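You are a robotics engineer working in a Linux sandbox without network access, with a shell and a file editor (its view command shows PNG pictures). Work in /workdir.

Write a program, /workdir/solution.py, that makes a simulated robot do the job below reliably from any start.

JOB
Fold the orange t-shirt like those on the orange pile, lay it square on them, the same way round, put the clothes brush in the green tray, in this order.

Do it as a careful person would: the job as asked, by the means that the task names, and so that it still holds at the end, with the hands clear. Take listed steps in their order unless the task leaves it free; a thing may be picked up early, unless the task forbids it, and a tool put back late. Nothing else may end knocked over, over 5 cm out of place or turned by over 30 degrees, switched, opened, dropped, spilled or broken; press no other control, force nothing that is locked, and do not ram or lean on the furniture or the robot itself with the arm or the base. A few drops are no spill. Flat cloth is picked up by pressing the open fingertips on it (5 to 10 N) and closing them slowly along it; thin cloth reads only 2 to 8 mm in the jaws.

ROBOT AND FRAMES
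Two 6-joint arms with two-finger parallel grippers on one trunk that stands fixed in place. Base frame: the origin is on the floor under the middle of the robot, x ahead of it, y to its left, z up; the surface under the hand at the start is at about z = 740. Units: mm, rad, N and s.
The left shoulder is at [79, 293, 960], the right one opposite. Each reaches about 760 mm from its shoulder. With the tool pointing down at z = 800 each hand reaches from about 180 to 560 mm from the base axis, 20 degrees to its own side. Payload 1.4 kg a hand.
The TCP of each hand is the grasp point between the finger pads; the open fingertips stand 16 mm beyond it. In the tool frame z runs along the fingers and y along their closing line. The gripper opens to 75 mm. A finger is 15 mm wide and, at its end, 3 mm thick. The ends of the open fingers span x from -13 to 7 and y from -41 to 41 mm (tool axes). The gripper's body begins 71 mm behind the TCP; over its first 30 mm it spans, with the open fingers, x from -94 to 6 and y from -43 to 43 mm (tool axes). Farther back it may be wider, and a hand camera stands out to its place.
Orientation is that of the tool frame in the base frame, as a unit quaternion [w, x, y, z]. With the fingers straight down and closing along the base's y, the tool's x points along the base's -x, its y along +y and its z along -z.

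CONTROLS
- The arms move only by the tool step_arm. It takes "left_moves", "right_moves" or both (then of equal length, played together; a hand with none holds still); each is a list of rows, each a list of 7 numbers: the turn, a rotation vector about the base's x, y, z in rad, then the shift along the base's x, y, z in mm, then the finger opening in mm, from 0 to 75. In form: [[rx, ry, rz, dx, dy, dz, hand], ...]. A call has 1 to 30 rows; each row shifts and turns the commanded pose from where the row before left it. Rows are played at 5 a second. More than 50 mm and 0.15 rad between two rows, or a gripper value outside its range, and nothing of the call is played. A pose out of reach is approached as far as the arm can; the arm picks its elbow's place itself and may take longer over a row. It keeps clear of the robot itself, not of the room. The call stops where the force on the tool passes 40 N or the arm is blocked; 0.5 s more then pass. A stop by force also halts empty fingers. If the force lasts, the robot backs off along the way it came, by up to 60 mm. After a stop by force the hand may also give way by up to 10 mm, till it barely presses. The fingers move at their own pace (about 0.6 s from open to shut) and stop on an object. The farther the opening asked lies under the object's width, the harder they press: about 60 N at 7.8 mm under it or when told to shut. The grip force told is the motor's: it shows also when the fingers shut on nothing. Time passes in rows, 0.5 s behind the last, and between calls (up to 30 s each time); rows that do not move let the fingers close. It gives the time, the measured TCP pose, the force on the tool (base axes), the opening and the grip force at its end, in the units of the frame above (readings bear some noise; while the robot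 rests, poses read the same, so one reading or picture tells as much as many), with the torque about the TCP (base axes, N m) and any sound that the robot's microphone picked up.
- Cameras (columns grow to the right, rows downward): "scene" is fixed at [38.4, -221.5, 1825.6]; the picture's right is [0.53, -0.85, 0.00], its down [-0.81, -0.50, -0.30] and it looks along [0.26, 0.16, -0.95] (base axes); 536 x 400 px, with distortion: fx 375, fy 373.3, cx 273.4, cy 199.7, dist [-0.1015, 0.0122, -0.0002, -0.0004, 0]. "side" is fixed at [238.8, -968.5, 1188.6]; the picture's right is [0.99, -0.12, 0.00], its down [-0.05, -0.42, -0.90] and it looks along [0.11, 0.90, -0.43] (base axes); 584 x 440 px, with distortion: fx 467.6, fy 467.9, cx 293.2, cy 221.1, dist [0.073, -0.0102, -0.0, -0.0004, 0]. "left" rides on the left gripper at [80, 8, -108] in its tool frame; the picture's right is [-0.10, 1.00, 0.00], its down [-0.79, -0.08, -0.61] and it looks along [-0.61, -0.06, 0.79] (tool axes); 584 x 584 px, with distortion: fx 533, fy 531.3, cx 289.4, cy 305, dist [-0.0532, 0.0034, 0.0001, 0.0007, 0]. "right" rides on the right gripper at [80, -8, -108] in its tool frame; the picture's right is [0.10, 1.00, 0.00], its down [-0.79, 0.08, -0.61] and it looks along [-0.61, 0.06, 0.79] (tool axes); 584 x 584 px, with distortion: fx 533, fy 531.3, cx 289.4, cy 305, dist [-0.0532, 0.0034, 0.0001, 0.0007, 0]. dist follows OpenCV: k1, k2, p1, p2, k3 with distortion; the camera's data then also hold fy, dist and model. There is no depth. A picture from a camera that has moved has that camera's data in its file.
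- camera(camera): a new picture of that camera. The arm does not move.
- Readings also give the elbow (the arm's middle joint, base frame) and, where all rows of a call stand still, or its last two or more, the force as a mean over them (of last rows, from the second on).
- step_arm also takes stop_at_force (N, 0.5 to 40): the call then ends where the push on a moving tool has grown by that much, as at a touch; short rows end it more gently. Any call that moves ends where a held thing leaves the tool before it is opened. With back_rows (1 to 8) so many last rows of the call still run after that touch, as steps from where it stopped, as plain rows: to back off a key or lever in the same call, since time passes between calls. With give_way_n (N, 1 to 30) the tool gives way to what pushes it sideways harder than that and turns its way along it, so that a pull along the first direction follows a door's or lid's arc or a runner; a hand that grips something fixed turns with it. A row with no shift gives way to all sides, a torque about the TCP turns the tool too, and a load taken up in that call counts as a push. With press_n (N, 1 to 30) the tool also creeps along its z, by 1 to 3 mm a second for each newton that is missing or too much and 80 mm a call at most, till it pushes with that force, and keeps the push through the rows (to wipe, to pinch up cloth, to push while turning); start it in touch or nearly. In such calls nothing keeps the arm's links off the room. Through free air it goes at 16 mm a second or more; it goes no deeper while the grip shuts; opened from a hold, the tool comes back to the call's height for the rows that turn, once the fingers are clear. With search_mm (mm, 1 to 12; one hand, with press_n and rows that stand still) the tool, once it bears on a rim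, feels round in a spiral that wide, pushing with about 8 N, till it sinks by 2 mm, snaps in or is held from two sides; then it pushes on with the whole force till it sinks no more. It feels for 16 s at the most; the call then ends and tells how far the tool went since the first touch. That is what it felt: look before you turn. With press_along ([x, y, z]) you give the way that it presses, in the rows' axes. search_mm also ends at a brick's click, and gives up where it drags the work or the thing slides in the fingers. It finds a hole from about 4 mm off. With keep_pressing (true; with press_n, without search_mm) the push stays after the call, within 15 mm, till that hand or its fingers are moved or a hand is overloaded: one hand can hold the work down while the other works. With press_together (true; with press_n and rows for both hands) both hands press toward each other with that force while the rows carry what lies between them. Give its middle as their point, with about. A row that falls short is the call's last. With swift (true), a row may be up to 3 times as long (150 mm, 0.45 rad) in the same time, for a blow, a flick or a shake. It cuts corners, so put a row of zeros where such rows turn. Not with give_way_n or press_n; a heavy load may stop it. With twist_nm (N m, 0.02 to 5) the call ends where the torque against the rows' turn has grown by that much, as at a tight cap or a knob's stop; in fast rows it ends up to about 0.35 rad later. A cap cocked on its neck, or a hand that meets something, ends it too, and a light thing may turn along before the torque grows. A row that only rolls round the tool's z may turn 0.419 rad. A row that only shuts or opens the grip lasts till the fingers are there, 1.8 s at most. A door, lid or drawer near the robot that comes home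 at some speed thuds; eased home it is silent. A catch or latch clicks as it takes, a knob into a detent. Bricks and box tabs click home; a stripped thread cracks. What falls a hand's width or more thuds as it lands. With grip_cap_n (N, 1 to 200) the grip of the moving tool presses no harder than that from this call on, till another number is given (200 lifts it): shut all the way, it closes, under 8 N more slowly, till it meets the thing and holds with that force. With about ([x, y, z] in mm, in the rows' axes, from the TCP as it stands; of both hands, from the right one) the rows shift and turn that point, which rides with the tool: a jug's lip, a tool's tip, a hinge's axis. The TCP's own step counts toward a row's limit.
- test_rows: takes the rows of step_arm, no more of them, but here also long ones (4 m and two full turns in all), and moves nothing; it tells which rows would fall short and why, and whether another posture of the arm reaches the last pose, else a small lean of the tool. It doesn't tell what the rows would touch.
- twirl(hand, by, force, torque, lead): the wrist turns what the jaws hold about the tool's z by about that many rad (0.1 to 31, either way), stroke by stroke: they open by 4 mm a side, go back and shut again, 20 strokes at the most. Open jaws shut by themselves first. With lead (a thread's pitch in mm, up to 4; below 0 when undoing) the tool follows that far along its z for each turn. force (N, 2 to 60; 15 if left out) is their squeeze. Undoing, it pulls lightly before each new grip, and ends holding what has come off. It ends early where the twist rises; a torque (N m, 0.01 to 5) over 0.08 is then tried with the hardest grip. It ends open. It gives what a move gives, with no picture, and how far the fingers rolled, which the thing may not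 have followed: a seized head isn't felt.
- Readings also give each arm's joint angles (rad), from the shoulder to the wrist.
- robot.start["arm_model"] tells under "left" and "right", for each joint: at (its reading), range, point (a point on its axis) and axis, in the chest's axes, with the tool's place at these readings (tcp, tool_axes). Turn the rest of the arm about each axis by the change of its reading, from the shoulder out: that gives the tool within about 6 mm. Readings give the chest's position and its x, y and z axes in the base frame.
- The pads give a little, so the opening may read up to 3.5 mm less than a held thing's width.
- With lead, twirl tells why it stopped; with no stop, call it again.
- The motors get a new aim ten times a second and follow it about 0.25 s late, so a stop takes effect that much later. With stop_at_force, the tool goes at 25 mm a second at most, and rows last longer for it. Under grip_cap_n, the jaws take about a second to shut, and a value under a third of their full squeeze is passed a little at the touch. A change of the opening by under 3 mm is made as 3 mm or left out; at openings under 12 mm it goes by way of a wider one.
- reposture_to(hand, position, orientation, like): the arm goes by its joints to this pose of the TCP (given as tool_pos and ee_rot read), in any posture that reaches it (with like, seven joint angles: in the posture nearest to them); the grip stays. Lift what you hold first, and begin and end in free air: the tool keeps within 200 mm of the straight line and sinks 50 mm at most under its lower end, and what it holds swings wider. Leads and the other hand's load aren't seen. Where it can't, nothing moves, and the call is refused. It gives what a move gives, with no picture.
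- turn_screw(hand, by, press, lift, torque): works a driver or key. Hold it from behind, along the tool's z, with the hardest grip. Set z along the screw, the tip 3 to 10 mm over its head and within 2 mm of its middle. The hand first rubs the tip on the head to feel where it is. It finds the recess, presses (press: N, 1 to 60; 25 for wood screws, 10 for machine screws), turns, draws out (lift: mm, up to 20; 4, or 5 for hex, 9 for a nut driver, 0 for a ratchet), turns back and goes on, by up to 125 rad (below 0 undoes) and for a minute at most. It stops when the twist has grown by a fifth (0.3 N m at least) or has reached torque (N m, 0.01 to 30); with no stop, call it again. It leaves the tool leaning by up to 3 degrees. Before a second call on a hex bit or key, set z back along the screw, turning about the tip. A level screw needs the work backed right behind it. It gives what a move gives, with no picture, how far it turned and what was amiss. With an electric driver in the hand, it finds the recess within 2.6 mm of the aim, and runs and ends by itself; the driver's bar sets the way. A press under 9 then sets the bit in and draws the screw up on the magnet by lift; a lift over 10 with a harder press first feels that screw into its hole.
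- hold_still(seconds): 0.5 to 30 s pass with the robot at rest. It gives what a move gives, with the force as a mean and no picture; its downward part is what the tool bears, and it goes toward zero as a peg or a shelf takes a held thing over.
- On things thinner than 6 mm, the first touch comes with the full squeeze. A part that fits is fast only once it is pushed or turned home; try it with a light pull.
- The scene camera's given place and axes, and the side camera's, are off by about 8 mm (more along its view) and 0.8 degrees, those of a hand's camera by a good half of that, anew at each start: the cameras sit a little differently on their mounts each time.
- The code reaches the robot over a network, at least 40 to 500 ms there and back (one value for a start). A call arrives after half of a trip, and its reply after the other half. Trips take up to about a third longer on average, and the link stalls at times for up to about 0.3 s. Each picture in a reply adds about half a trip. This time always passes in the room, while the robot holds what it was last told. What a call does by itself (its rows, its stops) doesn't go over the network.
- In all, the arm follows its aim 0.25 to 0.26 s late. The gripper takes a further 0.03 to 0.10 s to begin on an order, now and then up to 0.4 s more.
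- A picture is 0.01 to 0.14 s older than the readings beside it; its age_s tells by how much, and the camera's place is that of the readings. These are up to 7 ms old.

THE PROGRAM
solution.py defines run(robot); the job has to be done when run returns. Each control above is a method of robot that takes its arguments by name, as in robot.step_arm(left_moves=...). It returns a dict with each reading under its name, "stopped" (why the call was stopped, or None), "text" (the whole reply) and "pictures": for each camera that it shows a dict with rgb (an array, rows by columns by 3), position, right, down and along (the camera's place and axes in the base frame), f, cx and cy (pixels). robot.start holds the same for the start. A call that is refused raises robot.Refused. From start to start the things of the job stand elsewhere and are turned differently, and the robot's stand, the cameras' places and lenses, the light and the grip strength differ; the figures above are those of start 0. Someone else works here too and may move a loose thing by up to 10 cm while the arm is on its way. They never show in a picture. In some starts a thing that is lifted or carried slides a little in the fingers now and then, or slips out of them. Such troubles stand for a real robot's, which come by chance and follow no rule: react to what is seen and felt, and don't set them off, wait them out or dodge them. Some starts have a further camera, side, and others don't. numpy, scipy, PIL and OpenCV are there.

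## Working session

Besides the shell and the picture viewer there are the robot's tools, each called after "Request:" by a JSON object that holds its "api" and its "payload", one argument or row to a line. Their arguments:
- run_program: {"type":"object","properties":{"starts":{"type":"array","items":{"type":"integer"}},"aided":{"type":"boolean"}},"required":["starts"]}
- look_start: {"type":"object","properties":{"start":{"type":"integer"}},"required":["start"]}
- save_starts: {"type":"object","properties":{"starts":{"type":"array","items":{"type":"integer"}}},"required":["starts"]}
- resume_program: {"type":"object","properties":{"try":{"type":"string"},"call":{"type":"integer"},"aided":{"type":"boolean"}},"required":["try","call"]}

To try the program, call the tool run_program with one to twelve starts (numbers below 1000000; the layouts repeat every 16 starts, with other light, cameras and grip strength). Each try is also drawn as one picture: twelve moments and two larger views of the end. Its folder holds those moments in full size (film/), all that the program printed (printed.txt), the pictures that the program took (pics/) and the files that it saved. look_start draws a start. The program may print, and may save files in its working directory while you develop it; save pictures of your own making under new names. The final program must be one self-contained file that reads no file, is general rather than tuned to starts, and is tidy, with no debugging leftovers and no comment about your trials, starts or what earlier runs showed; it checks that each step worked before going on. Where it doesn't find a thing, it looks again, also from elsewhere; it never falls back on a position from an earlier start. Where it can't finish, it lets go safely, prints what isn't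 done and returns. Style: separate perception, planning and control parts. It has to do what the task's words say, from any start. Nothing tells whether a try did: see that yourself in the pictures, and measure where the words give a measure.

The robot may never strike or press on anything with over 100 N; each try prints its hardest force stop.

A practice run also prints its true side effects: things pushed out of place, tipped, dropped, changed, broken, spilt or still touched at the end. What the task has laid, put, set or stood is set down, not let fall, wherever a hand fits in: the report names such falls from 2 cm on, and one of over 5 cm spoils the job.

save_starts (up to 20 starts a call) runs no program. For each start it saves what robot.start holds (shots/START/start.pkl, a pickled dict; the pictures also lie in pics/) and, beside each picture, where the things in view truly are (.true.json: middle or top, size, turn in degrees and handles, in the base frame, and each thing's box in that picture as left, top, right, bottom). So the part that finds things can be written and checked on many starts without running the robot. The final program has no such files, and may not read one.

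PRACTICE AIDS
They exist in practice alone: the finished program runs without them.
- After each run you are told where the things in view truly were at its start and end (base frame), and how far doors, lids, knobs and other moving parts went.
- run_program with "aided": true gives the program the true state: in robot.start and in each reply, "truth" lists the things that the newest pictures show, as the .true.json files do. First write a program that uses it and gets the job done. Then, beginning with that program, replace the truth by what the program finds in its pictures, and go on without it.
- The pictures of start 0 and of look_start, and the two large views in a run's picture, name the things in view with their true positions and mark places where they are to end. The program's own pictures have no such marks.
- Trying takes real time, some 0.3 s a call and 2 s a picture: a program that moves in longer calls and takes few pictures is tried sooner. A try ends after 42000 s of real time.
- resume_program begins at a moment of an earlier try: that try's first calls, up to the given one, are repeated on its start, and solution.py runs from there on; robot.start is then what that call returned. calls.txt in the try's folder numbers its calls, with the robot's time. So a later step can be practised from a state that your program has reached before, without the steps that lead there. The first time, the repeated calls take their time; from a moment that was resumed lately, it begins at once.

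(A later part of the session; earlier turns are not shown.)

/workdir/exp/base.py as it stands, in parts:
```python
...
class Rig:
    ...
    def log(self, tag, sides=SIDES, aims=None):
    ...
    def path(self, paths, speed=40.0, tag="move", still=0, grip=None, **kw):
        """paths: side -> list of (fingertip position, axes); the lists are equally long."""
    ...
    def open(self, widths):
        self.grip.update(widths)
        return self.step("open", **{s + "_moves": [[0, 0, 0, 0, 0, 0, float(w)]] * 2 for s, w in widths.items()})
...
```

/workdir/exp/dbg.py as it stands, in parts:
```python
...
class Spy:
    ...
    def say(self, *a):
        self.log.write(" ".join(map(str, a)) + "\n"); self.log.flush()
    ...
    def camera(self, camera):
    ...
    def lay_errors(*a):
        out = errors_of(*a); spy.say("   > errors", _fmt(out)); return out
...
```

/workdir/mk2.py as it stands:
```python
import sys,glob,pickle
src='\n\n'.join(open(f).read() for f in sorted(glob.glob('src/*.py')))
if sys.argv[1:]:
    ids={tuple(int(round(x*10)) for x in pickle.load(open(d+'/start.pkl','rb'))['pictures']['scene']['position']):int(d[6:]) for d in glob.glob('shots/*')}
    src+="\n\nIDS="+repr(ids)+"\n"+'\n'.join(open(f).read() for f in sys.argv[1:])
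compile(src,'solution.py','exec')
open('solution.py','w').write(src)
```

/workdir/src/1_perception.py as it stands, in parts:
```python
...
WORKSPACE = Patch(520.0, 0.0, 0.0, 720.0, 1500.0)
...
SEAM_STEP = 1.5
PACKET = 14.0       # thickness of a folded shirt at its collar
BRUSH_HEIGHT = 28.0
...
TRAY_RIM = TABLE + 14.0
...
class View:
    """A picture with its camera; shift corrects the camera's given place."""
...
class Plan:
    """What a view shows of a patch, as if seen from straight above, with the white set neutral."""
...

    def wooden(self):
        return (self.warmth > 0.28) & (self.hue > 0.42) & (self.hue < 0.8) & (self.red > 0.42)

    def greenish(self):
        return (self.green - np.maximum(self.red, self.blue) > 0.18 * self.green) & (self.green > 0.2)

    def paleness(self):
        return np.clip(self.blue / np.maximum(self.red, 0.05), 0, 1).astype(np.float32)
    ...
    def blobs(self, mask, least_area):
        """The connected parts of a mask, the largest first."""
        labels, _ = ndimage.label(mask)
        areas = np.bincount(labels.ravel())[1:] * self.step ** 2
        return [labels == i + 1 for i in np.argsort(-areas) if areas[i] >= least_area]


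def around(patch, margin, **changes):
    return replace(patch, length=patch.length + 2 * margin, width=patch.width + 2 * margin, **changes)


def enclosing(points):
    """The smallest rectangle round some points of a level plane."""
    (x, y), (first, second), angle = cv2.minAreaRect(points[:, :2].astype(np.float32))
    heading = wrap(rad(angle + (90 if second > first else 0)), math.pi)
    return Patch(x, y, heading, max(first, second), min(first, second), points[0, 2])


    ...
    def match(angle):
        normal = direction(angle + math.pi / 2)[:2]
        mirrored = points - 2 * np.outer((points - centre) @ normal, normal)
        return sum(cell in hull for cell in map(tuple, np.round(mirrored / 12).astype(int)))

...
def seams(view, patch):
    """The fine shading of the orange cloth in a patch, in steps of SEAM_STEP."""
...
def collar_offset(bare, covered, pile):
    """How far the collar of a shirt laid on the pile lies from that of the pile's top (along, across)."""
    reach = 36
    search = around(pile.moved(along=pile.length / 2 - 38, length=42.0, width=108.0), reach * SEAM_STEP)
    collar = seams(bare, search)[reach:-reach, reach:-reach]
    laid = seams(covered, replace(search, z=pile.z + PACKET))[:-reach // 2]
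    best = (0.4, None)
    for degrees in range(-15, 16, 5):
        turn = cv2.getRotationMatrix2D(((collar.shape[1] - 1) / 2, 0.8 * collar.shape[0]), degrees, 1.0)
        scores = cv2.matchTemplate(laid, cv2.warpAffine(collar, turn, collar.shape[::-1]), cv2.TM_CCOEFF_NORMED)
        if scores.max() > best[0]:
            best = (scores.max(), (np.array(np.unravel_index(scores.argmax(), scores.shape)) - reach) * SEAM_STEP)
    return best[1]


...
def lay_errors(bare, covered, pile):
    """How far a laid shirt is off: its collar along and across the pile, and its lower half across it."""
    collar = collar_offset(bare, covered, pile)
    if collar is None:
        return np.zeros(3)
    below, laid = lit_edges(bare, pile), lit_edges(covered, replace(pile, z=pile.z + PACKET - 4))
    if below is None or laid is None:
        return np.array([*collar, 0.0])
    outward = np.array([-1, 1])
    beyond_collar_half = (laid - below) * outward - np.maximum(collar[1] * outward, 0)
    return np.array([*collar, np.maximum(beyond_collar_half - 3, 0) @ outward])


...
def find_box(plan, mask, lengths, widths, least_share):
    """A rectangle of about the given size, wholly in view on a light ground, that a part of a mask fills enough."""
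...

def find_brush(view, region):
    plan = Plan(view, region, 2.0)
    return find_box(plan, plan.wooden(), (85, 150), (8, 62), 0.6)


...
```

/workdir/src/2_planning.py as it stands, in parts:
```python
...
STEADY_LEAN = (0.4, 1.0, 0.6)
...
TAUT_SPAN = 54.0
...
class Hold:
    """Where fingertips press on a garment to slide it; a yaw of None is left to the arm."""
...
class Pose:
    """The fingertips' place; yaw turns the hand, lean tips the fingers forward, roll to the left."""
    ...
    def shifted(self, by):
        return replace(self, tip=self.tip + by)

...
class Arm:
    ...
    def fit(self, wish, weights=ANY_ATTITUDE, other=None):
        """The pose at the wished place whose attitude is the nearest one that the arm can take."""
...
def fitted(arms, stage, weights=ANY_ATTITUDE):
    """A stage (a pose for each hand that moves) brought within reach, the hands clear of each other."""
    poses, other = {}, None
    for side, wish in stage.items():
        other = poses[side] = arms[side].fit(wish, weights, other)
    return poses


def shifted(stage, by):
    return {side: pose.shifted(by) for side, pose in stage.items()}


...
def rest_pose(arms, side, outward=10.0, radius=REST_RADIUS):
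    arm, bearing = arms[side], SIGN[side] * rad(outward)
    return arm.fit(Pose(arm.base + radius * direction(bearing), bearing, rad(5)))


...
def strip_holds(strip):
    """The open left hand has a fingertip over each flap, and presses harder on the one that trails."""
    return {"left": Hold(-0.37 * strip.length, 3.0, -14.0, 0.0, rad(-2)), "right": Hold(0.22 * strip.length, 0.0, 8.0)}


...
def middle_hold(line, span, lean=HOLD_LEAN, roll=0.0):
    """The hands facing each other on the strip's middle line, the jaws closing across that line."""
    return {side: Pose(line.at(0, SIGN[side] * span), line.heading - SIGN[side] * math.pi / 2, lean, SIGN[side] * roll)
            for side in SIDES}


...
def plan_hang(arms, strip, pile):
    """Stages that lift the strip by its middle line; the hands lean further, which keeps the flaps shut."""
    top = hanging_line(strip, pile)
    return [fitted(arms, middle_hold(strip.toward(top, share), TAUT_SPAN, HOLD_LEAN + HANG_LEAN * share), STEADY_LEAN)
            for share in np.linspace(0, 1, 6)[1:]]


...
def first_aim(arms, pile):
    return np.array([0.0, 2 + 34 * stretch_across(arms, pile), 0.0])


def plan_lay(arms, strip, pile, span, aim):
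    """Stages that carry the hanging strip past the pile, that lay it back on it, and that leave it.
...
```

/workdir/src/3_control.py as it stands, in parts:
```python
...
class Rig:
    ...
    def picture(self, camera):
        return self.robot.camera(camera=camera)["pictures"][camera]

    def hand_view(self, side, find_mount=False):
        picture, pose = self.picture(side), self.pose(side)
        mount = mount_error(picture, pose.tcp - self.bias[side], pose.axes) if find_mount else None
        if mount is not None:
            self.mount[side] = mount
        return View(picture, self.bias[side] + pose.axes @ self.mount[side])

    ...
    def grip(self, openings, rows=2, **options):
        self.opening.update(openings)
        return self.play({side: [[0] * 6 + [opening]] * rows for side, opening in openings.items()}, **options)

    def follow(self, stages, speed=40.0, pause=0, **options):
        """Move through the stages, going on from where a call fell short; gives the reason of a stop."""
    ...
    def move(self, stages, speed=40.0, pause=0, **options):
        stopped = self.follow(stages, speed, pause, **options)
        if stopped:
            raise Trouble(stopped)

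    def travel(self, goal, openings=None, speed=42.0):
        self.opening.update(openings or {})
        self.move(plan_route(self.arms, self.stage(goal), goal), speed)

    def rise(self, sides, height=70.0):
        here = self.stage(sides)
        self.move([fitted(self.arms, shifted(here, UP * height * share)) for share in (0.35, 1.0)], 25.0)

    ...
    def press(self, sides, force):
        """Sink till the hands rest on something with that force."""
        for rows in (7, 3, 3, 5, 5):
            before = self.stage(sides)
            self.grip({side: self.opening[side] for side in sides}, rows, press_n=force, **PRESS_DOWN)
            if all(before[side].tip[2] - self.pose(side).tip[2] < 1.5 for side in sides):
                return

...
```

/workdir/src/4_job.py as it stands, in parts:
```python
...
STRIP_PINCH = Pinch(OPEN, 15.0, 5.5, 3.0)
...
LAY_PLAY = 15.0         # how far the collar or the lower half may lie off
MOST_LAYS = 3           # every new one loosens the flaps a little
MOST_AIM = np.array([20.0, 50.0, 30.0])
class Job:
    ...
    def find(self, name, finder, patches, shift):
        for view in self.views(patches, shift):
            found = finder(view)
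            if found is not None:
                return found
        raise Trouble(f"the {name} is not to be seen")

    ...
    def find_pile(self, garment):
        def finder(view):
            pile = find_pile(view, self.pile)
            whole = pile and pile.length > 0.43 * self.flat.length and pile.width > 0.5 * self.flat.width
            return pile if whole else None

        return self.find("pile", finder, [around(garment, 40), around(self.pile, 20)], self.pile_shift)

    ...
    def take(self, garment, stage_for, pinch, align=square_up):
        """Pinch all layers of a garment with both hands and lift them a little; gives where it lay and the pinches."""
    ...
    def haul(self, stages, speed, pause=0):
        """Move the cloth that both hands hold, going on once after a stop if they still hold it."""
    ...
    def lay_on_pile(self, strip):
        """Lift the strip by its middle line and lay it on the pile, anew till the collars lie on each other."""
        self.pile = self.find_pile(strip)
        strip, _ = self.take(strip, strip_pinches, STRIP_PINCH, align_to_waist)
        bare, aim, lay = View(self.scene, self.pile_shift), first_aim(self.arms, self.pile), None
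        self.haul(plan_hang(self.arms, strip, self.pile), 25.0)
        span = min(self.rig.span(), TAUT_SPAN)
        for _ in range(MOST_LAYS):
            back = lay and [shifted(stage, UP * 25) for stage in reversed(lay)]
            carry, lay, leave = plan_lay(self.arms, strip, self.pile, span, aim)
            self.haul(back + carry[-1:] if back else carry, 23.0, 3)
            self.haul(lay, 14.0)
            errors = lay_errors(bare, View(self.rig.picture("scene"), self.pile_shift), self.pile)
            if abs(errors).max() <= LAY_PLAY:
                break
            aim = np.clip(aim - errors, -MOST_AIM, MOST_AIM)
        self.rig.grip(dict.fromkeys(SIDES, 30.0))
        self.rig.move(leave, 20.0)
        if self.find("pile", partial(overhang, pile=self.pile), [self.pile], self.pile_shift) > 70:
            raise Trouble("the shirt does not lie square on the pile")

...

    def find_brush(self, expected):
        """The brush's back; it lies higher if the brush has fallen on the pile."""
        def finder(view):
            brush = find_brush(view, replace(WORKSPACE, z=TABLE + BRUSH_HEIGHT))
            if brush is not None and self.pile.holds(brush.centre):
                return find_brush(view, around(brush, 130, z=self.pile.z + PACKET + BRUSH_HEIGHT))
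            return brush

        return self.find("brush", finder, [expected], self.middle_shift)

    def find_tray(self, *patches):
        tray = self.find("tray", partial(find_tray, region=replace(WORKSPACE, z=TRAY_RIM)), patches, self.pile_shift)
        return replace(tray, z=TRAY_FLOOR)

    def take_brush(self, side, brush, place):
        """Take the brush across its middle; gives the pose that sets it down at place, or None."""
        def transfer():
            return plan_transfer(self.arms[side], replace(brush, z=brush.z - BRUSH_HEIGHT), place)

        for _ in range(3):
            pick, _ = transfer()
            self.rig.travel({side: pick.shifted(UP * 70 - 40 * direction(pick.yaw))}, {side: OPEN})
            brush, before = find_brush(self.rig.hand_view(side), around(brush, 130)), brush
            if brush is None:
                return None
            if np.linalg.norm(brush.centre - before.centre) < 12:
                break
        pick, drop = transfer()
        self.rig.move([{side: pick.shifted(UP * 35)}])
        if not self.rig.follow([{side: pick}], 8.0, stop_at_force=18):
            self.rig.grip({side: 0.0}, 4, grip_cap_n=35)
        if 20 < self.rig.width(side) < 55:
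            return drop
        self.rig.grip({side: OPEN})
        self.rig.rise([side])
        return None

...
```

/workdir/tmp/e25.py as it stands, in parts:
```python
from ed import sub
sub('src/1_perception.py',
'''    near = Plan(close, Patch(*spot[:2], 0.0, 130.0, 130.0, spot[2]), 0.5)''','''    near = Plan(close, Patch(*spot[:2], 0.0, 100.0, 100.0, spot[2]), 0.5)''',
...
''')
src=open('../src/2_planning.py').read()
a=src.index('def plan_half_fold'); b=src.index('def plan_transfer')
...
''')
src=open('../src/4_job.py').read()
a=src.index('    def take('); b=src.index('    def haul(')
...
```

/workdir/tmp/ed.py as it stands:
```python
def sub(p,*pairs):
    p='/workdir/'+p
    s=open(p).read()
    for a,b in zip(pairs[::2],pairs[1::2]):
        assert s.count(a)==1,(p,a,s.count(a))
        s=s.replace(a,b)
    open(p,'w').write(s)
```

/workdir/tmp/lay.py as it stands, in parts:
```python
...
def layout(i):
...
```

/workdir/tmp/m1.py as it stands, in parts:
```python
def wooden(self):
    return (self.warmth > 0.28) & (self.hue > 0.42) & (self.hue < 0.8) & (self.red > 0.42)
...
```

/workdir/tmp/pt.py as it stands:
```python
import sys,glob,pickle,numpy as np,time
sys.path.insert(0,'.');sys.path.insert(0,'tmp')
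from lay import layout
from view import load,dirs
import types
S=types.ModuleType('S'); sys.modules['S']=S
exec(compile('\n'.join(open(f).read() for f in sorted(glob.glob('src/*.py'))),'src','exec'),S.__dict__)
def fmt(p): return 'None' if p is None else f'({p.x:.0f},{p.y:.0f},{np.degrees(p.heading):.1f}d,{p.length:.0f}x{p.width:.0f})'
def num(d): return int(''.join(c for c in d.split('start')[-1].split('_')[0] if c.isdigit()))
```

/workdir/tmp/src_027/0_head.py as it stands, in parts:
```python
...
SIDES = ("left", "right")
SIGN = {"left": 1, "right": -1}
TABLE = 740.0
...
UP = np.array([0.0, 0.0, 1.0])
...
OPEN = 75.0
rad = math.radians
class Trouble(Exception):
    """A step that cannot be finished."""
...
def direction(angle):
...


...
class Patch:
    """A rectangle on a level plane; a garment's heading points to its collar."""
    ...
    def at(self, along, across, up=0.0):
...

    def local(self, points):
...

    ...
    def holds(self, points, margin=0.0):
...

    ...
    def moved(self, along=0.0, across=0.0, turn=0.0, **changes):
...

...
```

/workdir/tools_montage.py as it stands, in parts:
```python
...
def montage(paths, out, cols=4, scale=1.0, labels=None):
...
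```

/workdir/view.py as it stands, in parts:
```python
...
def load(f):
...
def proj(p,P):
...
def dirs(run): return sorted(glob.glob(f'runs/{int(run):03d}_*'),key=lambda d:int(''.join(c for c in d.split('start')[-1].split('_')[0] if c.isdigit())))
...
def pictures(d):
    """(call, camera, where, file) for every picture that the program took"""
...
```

```bash
cd /workdir && python3 - <<'E'
import sys,re
sys.path.insert(0,'tmp')
from pt import *
from view import *
ims=[];lab=[]
for d,k in [('030_start147',87),('030_start147',107),('030_start131',86),('030_start163',98),('030_start195',94),('030_start167',91),('030_start167',93),('030_start167',107)]:
    d='runs/'+d
    f=next(p[3] for p in pictures(d) if p[0]==k)
    L=open(d+'/log.txt').read().split('\n')
    i=next(j for j,l in enumerate(L) if l.startswith(f'[{k}] camera'))
    prev=next(l for l in reversed(L[:i]) if '> find brush' in l)
    v=list(map(float,re.findall(r'-?[\d.]+',prev)))
    P=S.Patch(v[0],v[1],np.radians(v[3]),v[4],v[5],v[2])
    pl=S.Plan(S.View(load(f)),S.around(P,130),2.0)
    m=pl.wooden()
    bl=pl.blobs(S.ndimage.binary_opening(S.ndimage.binary_closing(m,iterations=2),iterations=2),900)
    inv=S.ndimage.binary_erosion(pl.seen,iterations=4); light=np.maximum(pl.red,pl.green)>.45
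    print(d,L[i-1][-60:],[(fmt(S.enclosing(pl.points[b])),inv[b].all(),round(light[S.enclosing(pl.points[b]).holds(pl.points,50)&~b].mean(),2)) for b in bl])
    ims.append(cv2.resize(load(f)['rgb'],(290,290)));lab.append(d[5:])
montage(ims,'tmp/a.png',4,1,lab)
E
```

```text
runs/030_start147 0 cpu=0.1 | l15 [461 540 822] [52 15  0] F=[-1  0  2] w=75.0 [('(470,551,51.7d,106x32)', np.False_, np.float64(0.75))]Traceback (most recent call last):
  File "<stdin>", line 8, in <module>
StopIteration
```

View /workdir/tmp/a.png

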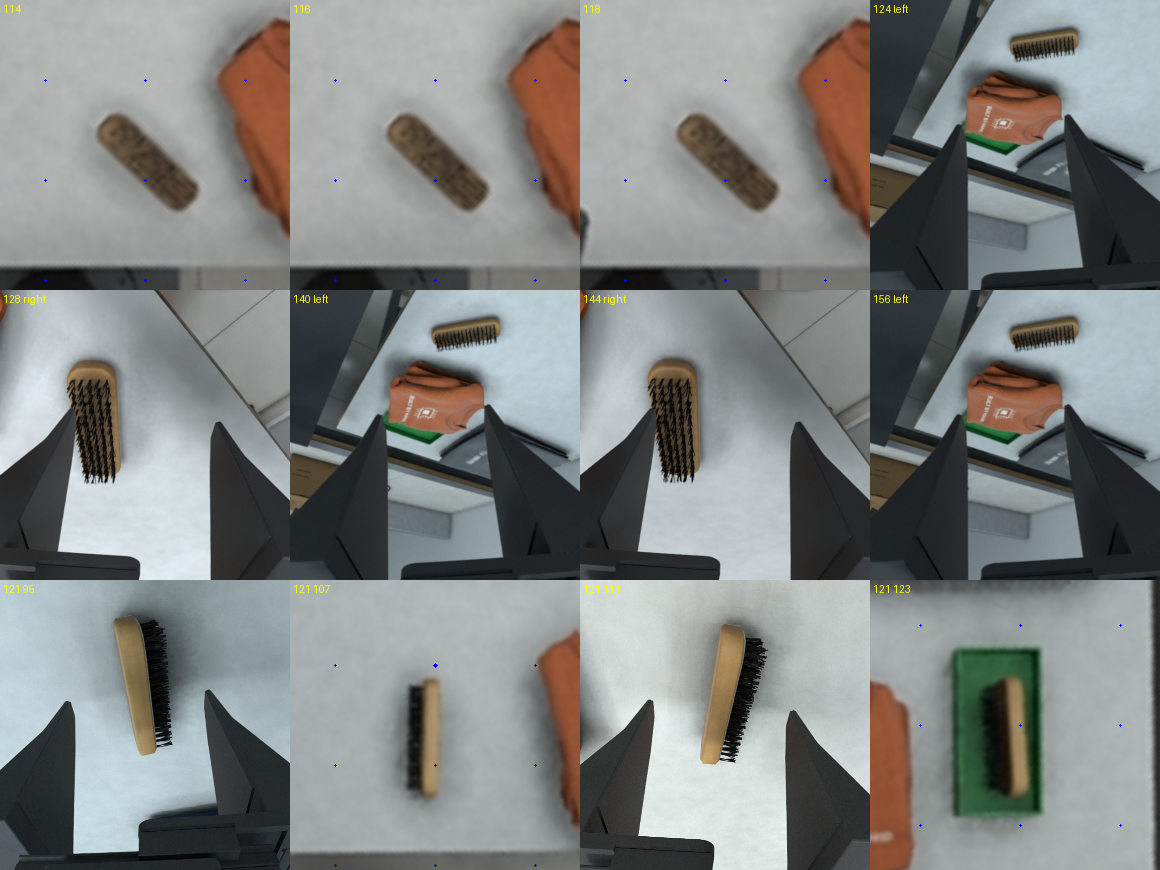

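```bash
cd /workdir && python3 tmp/br.py 030 | cut -c1-140; python3 - <<'E'
import re,sys,numpy as np
sys.path.insert(0,'.')
from view import dirs
for run in (29,30):
  for d in dirs(run):
    L=open(d+'/log.txt').read().split('\n'); out=[]; b=None; sc=None; nv=0
    for l in L:
        if l.startswith('   brush'): b=np.array(list(map(float,re.findall(r'-?[\d.]+',l))))
        if '> find brush' in l: sc=np.array(list(map(float,re.findall(r'-?[\d.]+',l))))
        if 'camera' in l and 'hand_view<take_brush' in l: nv+=1
        m=re.match(r'\[\d+\] grip<take_brush.*\| (\w)4 \[([-\d ]+)\] \[([-\d ]+)\]',l)
        if m:
            p=np.array(m[2].split(),float); a=np.array(m[3].split(),float); y=np.radians(a[0]); R=np.array([[np.cos(y),np.sin(y)],[-np.sin(y),np.cos(y)]])
            out.append(f'{m[1]} lean{a[1]:.0f} views{nv} hand-true {np.round(R@(p[:2]-b[:2]))} scene-true {np.round(R@(sc[:2]-b[:2]))}'); nv=0
    print(d[5:],' | '.join(out))
E
```

```text
030 115 brush-tray -8,4 z759 yaw-84 seen-tray 0,6 hand-brush 6,-2 z 749.0  0 20  0 biasR 3,-1 
030 123 brush-tray 0,2 z759 yaw90 seen-tray -1,-3 hand-brush -2,1 z 752.0 0 0 0 biasR 0,-3 
030 131 brush-tray -11,4 z759 yaw-84 seen-tray 1,5 hand-brush 9,0 z 750.0  0 25  0 biasR 5,1 
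030 133 brush-tray 0,1 z759 yaw-91 seen-tray -3,2 hand-brush -3,-2 z 753.0 0 0 0 biasR 0,0 
030 134 brush-tray 8,2 z759 yaw97 seen-tray 1,9 hand-brush -8,4 z 751.0 2 5 0 biasR 2,8 
030 136 brush-tray -2,2 z759 yaw92 seen-tray -1,-7 hand-brush 0,-4 z 752.0 0 0 0 biasR 1,-6 
030 137 brush-tray -9,-1 z759 yaw93 seen-tray -5,4 hand-brush 1,3 z 751.0  0 10  0 biasR 1,4 
030 147 brush-tray -14,5 z759 yaw-84 seen-tray 0,6 hand-brush 10,-3 z 750.0  0 25  0 biasR 4,2 
030 163 brush-tray -7,4 z759 yaw-85 seen-tray 4,7 hand-brush 8,0 z 750.0  0 25  0 biasR 5,2 
030 179 brush-tray -13,5 z759 yaw-84 seen-tray 0,7 hand-brush 9,-1 z 750.0  0 25  0 biasR 5,2 
030 195 brush-tray -9,3 z759 yaw-84 seen-tray 0,4 hand-brush 8,1 z 750.0  0 26  0 biasR 3,1 
029_start104 l lean0 views2 hand-true [3. 2.] scene-true [-12.   3.] | r lean0 views1 hand-true [-0.  6.] scene-true [-3. -4.]
029_start107 l lean0 views2 hand-true [-2.  7.] scene-true [-1. -9.] | r lean0 views1 hand-true [-2. -5.] scene-true [-1. -4.]
029_start108 l lean0 views1 hand-true [ 6. -2.] scene-true [-0.  2.] | r lean0 views1 hand-true [-6. 21.] scene-true [-7. 19.] | r lean0 views1 hand-true [0. 1.] scene-true [-1. -4.]
029_start115 l lean5 views2 hand-true [-22. -11.] scene-true [5. 8.] | r lean20 views1 hand-true [ 2. 10.] scene-true [-2. 10.]
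029_start117 l lean0 views2 hand-true [-12.   2.] scene-true [3. 3.] | r lean0 views1 hand-true [-1.  3.] scene-true [0. 6.]
029_start118 l lean5 views2 hand-true [-5. -5.] scene-true [-7.  6.] | l lean5 views2 hand-true [-5. -4.] scene-true [-8.  4.] | r lean5 views1 hand-true [ -3. -10.] scene-true [-7. -4.]
029_start119 l lean0 views2 hand-true [-10.  -9.] scene-true [ 1. -5.] | r lean0 views1 hand-true [ 1. -9.] scene-true [4. 1.]
029_start121 l lean5 views1 hand-true [-6. -0.] scene-true [-6. -3.] | l lean5 views1 hand-true [-3. -5.] scene-true [-5. -7.] | r lean5 views1 hand-true [ 4. -8.] scene-true [-4. -6.]
029_start131 
029_start135 l lean0 views2 hand-true [-12.  -9.] scene-true [-3. -9.] | r lean0 views1 hand-true [ 2. -7.] scene-true [6. 4.]
029_start147 
029_start151 l lean0 views2 hand-true [ -9. -12.] scene-true [-6.  2.] | r lean0 views2 hand-true [ 1. -7.] scene-true [ 3. -2.]
030_start115 l lean5 views2 hand-true [-23. -11.] scene-true [5. 8.] | r lean20 views1 hand-true [4. 9.] scene-true [-3. 10.]
030_start123 l lean0 views2 hand-true [0. 7.] scene-true [-1. -4.] | r lean0 views1 hand-true [-1. -1.] scene-true [ 0. -7.]
030_start131 l lean5 views3 hand-true [-21.  -6.] scene-true [1. 1.] | r lean25 views2 hand-true [ 6. 15.] scene-true [-1.  6.]
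030_start133 l lean0 views2 hand-true [-11.  -3.] scene-true [-66.  18.] | r lean0 views1 hand-true [-3.  4.] scene-true [1. 1.]
030_start134 l lean5 views1 hand-true [-4. -2.] scene-true [-9.  1.] | r lean5 views1 hand-true [ -1. -13.] scene-true [-2. -5.] | r lean5 views1 hand-true [ -6. -10.] scene-true [-2. -4.]
030_start136 l lean0 views1 hand-true [-1. -2.] scene-true [-9.  5.] | r lean0 views1 hand-true [-1.  7.] scene-true [-3. -3.]
030_start137 l lean5 views1 hand-true [-6. -3.] scene-true [ 0. -3.] | r lean10 views1 hand-true [ 4. -5.] scene-true [-5.  0.]
030_start147 l lean5 views6 hand-true [-23.  -7.] scene-true [5. 2.] | r lean25 views2 hand-true [ 6. 13.] scene-true [-3.  7.]
030_start163 l lean4 views3 hand-true [-25.  -5.] scene-true [ 1. 11.] | r lean25 views3 hand-true [ 6. 10.] scene-true [-75.  54.]
030_start167 l lean0 views2 hand-true [-16. -11.] scene-true [ 1. -3.] | r lean0 views1 hand-true [ 1. -8.] scene-true [2. 2.]
030_start179 l lean5 views2 hand-true [-26.  -5.] scene-true [-2.  5.] | r lean25 views2 hand-true [ 5. 17.] scene-true [-4.  7.]
030_start195 l lean5 views3 hand-true [-28.  -6.] scene-true [2. 3.] | r lean25 views1 hand-true [ 7. 14.] scene-true [-1.  4.]
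```

```bash
cd /workdir/tmp && python3 - <<'E'
from ed import sub
sub('src/1_perception.py',
'''    def wooden(self):
        return (self.warmth > 0.28) & (self.hue > 0.42) & (self.hue < 0.8) & (self.red > 0.42)
''','''    def wooden(self):
        return (self.warmth > 0.28) & (self.hue > 0.42) & (self.hue < 0.8) & (self.red > 0.42)

    def bristly(self):
        wood_between = (self.warmth > 0.25) & (self.hue > 0.38) & (self.hue < 0.85) & (self.red > 0.15)
        return ndimage.binary_closing(wood_between, iterations=4)
''',
'''def find_brush(view, region):
    plan = Plan(view, region, 2.0)
    return find_box(plan, plan.wooden(), (85, 150), (8, 62), 0.6)''',
'''def find_brush(view, region):
    """The brush, whichever side of it is up."""
    plan = Plan(view, region, 2.0)
    return find_box(plan, plan.wooden(), (85, 150), (8, 52), 0.6) or find_box(plan, plan.bristly(), (85, 150), (25, 52), 0.6)''')
sub('src/4_job.py',
'''pick.shifted(UP * 70 - 40 * direction(pick.yaw))''','''pick.shifted(UP * 65 - 55 * direction(pick.yaw))''',
'''            brush, before = find_brush(self.rig.hand_view(side), around(brush, 130)), brush
            if brush is None:
                return None
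            if np.linalg.norm(brush.centre - before.centre) < 12:
                break
''','''            brush, before = find_brush(self.rig.hand_view(side), around(brush, 130)), brush
            if brush is None:
                return None
            along, across = brush.local(before.centre)
            if abs(along) < 38 and abs(across) < 18:
                brush = brush.moved(along=0.7 * along)      # the slanting hand camera tells distance poorly
                break
''',
'''            brush = find_brush(view, replace(WORKSPACE, z=TABLE + BRUSH_HEIGHT))''','''            brush = find_brush(view, self.table(TABLE + BRUSH_HEIGHT))''',
'''partial(find_tray, region=replace(WORKSPACE, z=TRAY_RIM))''','''partial(find_tray, region=self.table(TRAY_RIM))''',
'''    def find_brush(self, expected):''','''    def table(self, level):
        """The region round the shirt's first place in which the other things lie."""
        return replace(WORKSPACE, y=self.flat.y - 50, width=1360.0, z=level)

    def find_brush(self, expected):''')
E
cd /workdir; cat > tmp/le.py <<'E'
import sys,re,subprocess
sys.path.insert(0,'.')
from view import dirs
for run in sys.argv[1:]:
    out=subprocess.run(['python3','tmp/ly2.py',run],capture_output=True,text=True).stdout.split('== ')[1:]
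    for d,o in zip(dirs(run),out):
        E=[l[12:].strip() for l in open(d+'/log.txt') if '> errors' in l]
        rows=o.strip().split('\n')
        for e,r in zip(E,rows[1:]): print(run,rows[0].ljust(7),r.split('|')[1][:-12].ljust(52),e)
E
python3 tmp/le.py 029 030
```

```text
029 104 8    neck 85,11 hem 84,2 far 102,-80 near 85,-6          [4.5 9.  4.5]
029 107 11   neck 82,-7 hem 83,1 far 78,-83 near 82,-7           [-6.  -7.5  0. ]
029 108 12   neck 85,-1 hem 82,-5 far 95,-70 near 81,-7          [-3.  -7.5 -1.5]
029 115 3    neck 67,16 hem 73,-5 far 99,-67 near 74,-6          [-19.5   3.    0. ]
029 115 3    neck 86,15 hem 91,-10 far 104,-59 near 76,-6        [-1.5  4.5  0. ]
029 117 5    neck 74,18 hem 73,2 far 101,-87 near 85,-7          [-7.5  6.  -0. ]
029 118 6    neck 80,27 hem 70,5 far 114,-73 near 103,-6         [-6. 24.  3.]
029 118 6    neck 84,10 hem 61,7 far 114,-91 near 101,-6         [-1.5  3.   7.5]
029 119 7    neck 77,-16 hem 75,9 far 95,-91 near 71,-7          [-21.  -13.5   3. ]
029 119 7    neck 94,-0 hem 89,10 far 91,-74 near 74,-7          [-4.5 -1.5  0. ]
029 121 9    neck 79,13 hem 68,9 far 102,-62 near 77,-6          [0.  3.  4.5]
029 135 7    neck 76,-9 hem 73,-5 far 101,-68 near 75,-8         [-19.5 -13.5   0. ]
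029 135 7    neck 95,2 hem 98,5 far 93,-70 near 79,-7            [-1.5  0.  -6. ]
029 151 7    neck 69,-5 hem 65,11 far 94,-55 near 76,-7          [-22.5 -12.    0. ]
029 151 7    neck 86,1 hem 83,7 far 104,-74 near 80,-6           [-4.5  0.   6. ]
030 115 3    neck 87,-13 hem 68,5 far 89,-64 near 62,-7          [ -1.5 -22.5   0. ]
030 115 3    neck 87,9 hem 68,14 far 110,-38 near 66,-6          [-33.  -10.5  13.5]
030 115 3    neck 103,-2 hem 79,-11 far 93,-48 near 67,-6        [ 16.5 -12.    1.5]
030 123 11   neck 90,-8 hem 84,-16 far 82,-97 near 69,-7         [-3.  -9.  -1.5]
030 131 3    neck 96,-9 hem 71,5 far 86,-82 near 62,-7           [  9. -12.   0.]
030 133 5    neck 78,12 hem 57,7 far 100,-73 near 74,-7          [-7.5 12.   0. ]
030 134 6    neck 92,34 hem 53,-0 far 115,-82 near 86,-7         [ 4.5 33.  -1.5]
030 134 6    neck 88,7 hem 47,-2 far 97,-98 near 78,-8           [  3.    4.5 -16.5]
030 134 6    neck 83,10 hem 44,6 far 99,-95 near 77,-8           [ -1.5   6.  -12. ]
030 136 8    neck 87,-8 hem 75,-20 far 86,-91 near 71,-7         [ 6.  -7.5  0. ]
030 137 9    neck 87,21 hem 68,-2 far 94,-81 near 78,-6          [ 4.5 18.   0. ]
030 137 9    neck 86,4 hem 66,-1 far 78,-98 near 72,-7           [ 3.   0.  -7.5]
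030 147 3    neck 88,-1 hem 70,20 far 93,-94 near 64,-7          [ 4.5 -9.   0. ]
030 163 3    neck 86,9 hem 61,8 far 103,-85 near 61,-6           [-1.5  6.   1.5]
030 167 7    neck 79,-19 hem 53,14 far 84,-102 near 68,-8        [ -6. -27.   0.]
030 167 7    neck 91,8 hem 62,18 far 110,-79 near 71,-7          [-1.5 -1.5 13.5]
030 179 3    neck 96,-4 hem 62,3 far 76,-95 near 68,-8           [ 18. -15.   0.]
030 179 3    neck 79,10 hem 50,6 far 91,-86 near 68,-7           [ 0.  -1.5 -1.5]
030 195 3    neck 77,13 hem 67,1 far 99,-67 near 69,-7           [-3.  10.5  0. ]
```

```bash
cd /workdir; cat > tmp/par.py <<'E'
import sys,re,subprocess,json,glob,numpy as np
sys.path.insert(0,'.');sys.path.insert(0,'tmp')
from view import dirs
from lay import layout
R=[]
for run in sys.argv[1:]:
    out=subprocess.run(['python3','tmp/ly2.py',run],capture_output=True,text=True).stdout.split('== ')[1:]
    for d,o in zip(dirs(run),out):
        E=[l[12:].strip() for l in open(d+'/log.txt') if '> collar' in l]
        rows=o.strip().split('\n'); n=int(rows[0].split()[0])
        cam=np.array(json.load(open(sorted(glob.glob(d+'/pics/*scene.json'))[0]))['position']); p=np.array(layout(n%16)['folded orange t-shirt']['centre'])
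        for e,r in zip(E,rows[1:]):
            if 'None' in e: continue
            e=np.array(list(map(float,re.findall(r'-?[\d.]+',e)))); t=np.array(list(map(float,re.search(r'neck (-?\d+),(-?\d+)',r).groups())))
            R.append([*(e-t),*((cam-p-[70,0,0])[:2]/(cam[2]-780)),*t,n%16])
R=np.array(R); R=R[abs(R[:,0]+86)<18]; print(len(R))
for k in (0,1):
    A=np.c_[np.ones(len(R)),R[:,2+k],R[:,4+k]-R[:,4+k].mean()]; c=np.linalg.lstsq(A,R[:,k],rcond=None)[0]; print(c.round(2),(R[:,k]-A@c).std().round(1),R[:,k].mean().round(1),R[:,k].std().round(1),R[:,2+k].mean().round(2))
for L in range(16):
    m=R[:,6]==L
    if m.any(): print(L,m.sum(),R[m,:2].mean(0).round(),end='; ')
E
python3 tmp/par.py 025 027 029 030
```

```text
76
[-88.38 -22.64  -0.09] 3.4 -86.4 5.7 -0.09
[  1.56 -17.45  -0.11] 3.9 -3.2 5.2 0.27
0 1 [-89.  -1.]; 1 3 [-93.   3.]; 2 3 [-89.   1.]; 3 16 [-84.  -8.]; 4 5 [-76.   0.]; 5 6 [-87.  -3.]; 6 10 [-84.  -2.]; 7 14 [-93.  -4.]; 8 2 [-81.  -1.]; 9 4 [-80.  -5.]; 10 2 [-79. -10.]; 11 2 [-90.  -1.]; 12 1 [-88.  -6.]; 13 1 [-88.  -3.]; 14 3 [-88.   0.]; 15 3 [-90.   4.]; 
```

```bash
cd /workdir/tmp && python3 - <<'E'
from ed import sub
sub('src/1_perception.py',
'PACKET = 14.0       # thickness of a folded shirt at its collar','PACKET = 31.0       # thickness of a freshly folded shirt',
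'''    laid = seams(covered, replace(search, z=pile.z + PACKET))[:-reach // 2]
''','''    laid = seams(covered, replace(search, z=pile.z + PACKET))[reach // 2:-reach // 2]
''',
'''            best = (scores.max(), (np.array(np.unravel_index(scores.argmax(), scores.shape)) - reach) * SEAM_STEP)
''','''            place = np.array(np.unravel_index(scores.argmax(), scores.shape))
            best = (scores.max(), (place - [reach // 2, reach]) * SEAM_STEP)
''',
'z=pile.z + PACKET - 4))','z=pile.z + PACKET / 3))')
E
cd /workdir; cat > tmp/sv.py <<'E'
import sys; sys.path.insert(0,'.'); sys.path.insert(0,'tmp')
from view import *
from lay import layout
ims=[];lab=[]
for run in sys.argv[1:]:
  for d in dirs(run):
    n=int(d.split('start')[-1]); fs=sorted(glob.glob(d+'/pics/*side.png'))
    if len(fs)<2: continue
    p=load(fs[-1]); c=np.array(layout(n%16)['folded orange t-shirt']['centre'])+[0,0,15.]
    u,v=proj(p,c); r=p['f']*135/np.linalg.norm(c-p['position'])
    im=cv2.warpAffine(p['rgb'],np.array([[180/r,0,180-u*180/r],[0,180/r,130-v*180/r]]),(360,260),flags=cv2.INTER_CUBIC)
    ims.append(im); lab.append(f'{run} {n}')
montage(ims,'tmp/a.png',4,1,lab)
E
python3 tmp/sv.py 029 030; grep -h "^{'name'" runs/030_start1{31,23,33,63}/log.txt | awk 'NR%12==0' | cut -c1-220 | head -8; for d in runs/030_*; do grep "^{'name'" $d/log.txt | tail -1 | grep -o "top_z': [0-9]*"; done | tr '\n' ' '
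```

```text
{'name': 'orange shop t-shirt', 'centre': [525.0, 139.0, 748.0], 'corners': [[373.0, 285.0, 752.0], [308.0, 142.0, 743.0], [673.0, 17.0, 744.0], [709.0, 143.0, 743.0]], 'top_z': 768.0, 'own_corners': [[350.0, 230.0, 742.
{'name': 'orange shop t-shirt', 'centre': [512.0, 135.0, 742.0], 'corners': [[712.0, 292.0, 743.0], [403.0, 361.0, 743.0], [419.0, -99.0, 743.0], [722.0, -9.0, 742.0]], 'top_z': 748.0, 'own_corners': [[722.0, -9.0, 742.0
{'name': 'orange shop t-shirt', 'centre': [458.0, 95.0, 747.0], 'corners': [[313.0, 248.0, 753.0], [245.0, 103.0, 726.0], [574.0, -44.0, 747.0], [639.0, 93.0, 748.0]], 'top_z': 767.0, 'own_corners': [[288.0, 205.0, 742.0
{'name': 'orange shop t-shirt', 'centre': [462.0, 35.0, 742.0], 'corners': [[662.0, 192.0, 743.0], [353.0, 261.0, 743.0], [369.0, -199.0, 743.0], [672.0, -109.0, 742.0]], 'top_z': 748.0, 'own_corners': [[672.0, -109.0, 7
{'name': 'orange shop t-shirt', 'centre': [369.0, -316.0, 798.0], 'corners': [[433.0, -215.0, 790.0], [290.0, -249.0, 821.0], [311.0, -400.0, 805.0], [475.0, -386.0, 794.0]], 'top_z': 840.0, 'own_corners': [[429.0, -290.
{'name': 'orange shop t-shirt', 'centre': [538.0, 184.0, 742.0], 'corners': [[415.0, 402.0, 742.0], [304.0, 126.0, 734.0], [751.0, 52.0, 742.0], [710.0, 364.0, 742.0]], 'top_z': 749.0, 'own_corners': [[710.0, 364.0, 742.
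{'name': 'orange shop t-shirt', 'centre': [483.0, -162.0, 795.0], 'corners': [[553.0, -58.0, 789.0], [391.0, -114.0, 818.0], [412.0, -236.0, 802.0], [582.0, -244.0, 797.0]], 'top_z': 829.0, 'own_corners': [[542.0, -129.0
top_z': 823 top_z': 817 top_z': 816 top_z': 818 top_z': 819 top_z': 815 top_z': 821 top_z': 821 top_z': 829 top_z': 818 top_z': 816 top_z': 832 
```

View /workdir/tmp/a.png

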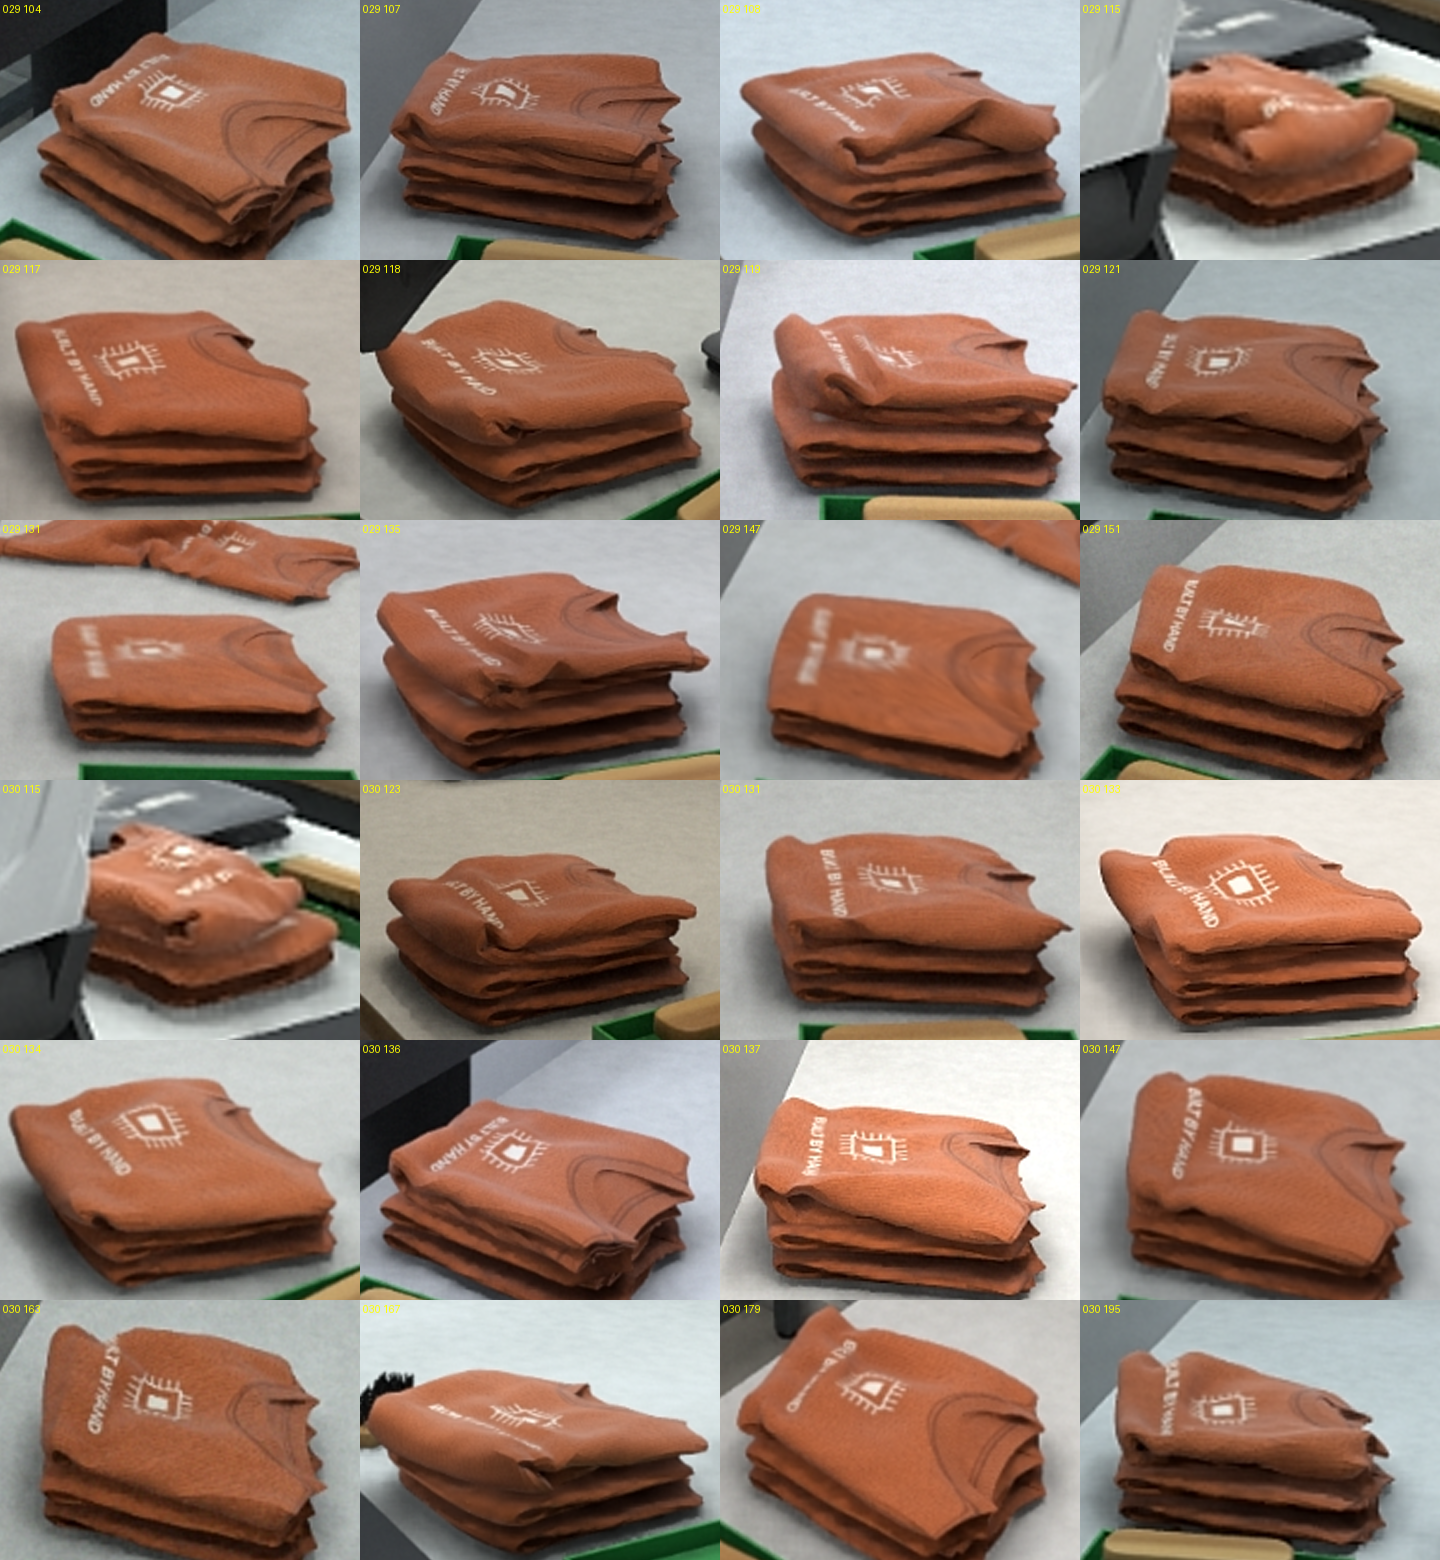

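```bash
cd /workdir/tmp && python3 - <<'E'
from ed import sub
sub('src/2_planning.py','3.0, -14.0, 0.0, rad(-2)), "right": Hold(0.22 * strip.length, 0.0, 8.0)}','3.0, -18.0, 0.0, rad(-2)), "right": Hold(0.22 * strip.length, 0.0, 9.0)}')
E
cd /workdir; cat > exp/v10.py <<'E'
def vary(sid, spy):
    k = int(abs(spy.start["pictures"]["scene"]["position"][0]) * 10) % 3
    spy.say("VAR", ["roll", "press", "rollpress"][k])
    def lay_on_pile(self, strip):
        self.pile = self.find_pile(strip)
        strip, _ = self.take(strip, strip_pinches, STRIP_PINCH, align_to_waist)
        bare, aim, lay = View(self.scene, self.pile_shift), first_aim(self.arms, self.pile), None
        self.haul(plan_hang(self.arms, strip, self.pile), 25.0)
        span = min(self.rig.span(), TAUT_SPAN)
        for _ in range(MOST_LAYS):
            back = lay and [shifted(stage, UP * 25) for stage in reversed(lay)]
            carry, lay, leave = plan_lay(self.arms, strip, self.pile, span, aim)
            self.haul(back + carry[-1:] if back else carry, 23.0, 3)
            self.haul(lay, 14.0)
            errors = lay_errors(bare, View(self.rig.picture("scene"), self.pile_shift), self.pile)
            if abs(errors).max() <= LAY_PLAY:
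                break
            aim = np.clip(aim - errors, -MOST_AIM, MOST_AIM)
        rig, pile = self.rig, self.pile
        def look(name):
            spy.say("   #", name); spy.camera("scene")
            if "side" in spy.start["pictures"]: spy.camera("side")
        end = lay[-1]
        if k != 1:
            rolled = [fitted(self.arms, {s: Pose(p.tip - pile.along * 5 * sh - UP * 6 * sh, p.yaw, p.lean, p.roll + SIGN[s] * rad(30) * sh) for s, p in end.items()}, STEADY_LEAN) for sh in (0.5, 1.0)]
            rig.follow(rolled, 10.0)
            leave = [fitted(self.arms, {s: replace(p.shifted(-pile.along * b + UP * u + SIGN[s] * pile.across * o), roll=p.roll * r) for s, p in rolled[-1].items()}, STEADY_LEAN) for b, u, o, r in ((22, 16, 8, 1), (30, 80, 20, 0.5))]
        if k != 0:
            rig.press(SIDES, 3)
        look("held")
        rig.grip(dict.fromkeys(SIDES, 24.0))
        rig.move(leave, 20.0)
        look("left")
        def hands(along, span, up):
            return fitted(self.arms, middle_hold(pile.moved(along=along, z=pile.z + up), span, rad(30)), STEADY_LEAN)
        rig.grip(dict.fromkeys(SIDES, 16.0))
        rig.move([hands(-pile.length / 2 + 12, 56, 75), hands(-pile.length / 2 + 12, 56, 45)], 20.0)
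        rig.press(SIDES, 4)
        rig.rise(SIDES, 60)
        look("patted")
        rig.move([hands(-pile.length / 2 + 45, 56, 75), hands(-pile.length / 2 + 45, 56, 30)], 20.0)
        rig.move([hands(-pile.length / 2 + 10, 58, 24), hands(-pile.length / 2 - 12, 60, 24)], 8.0)
        rig.rise(SIDES, 60)
        look("stroked")
        if self.find("pile", partial(overhang, pile=self.pile), [self.pile], self.pile_shift) > 70:
            raise Trouble("the shirt does not lie square on the pile")
    def inspect(self, strip):
        lay_on_pile(self, strip)
        p = self.pile
        self.rig.travel({"left": rest_pose(self.arms, "left"), "right": self.arms["right"].fit(Pose(p.at(-85, -8, 215), p.heading, rad(-15)))}, {"right": OPEN})
        spy.camera("right")
    Job.lay_on_pile = inspect
E
python3 mk2.py exp/dbg.py exp/v10.py
```

```text
(no output)
```

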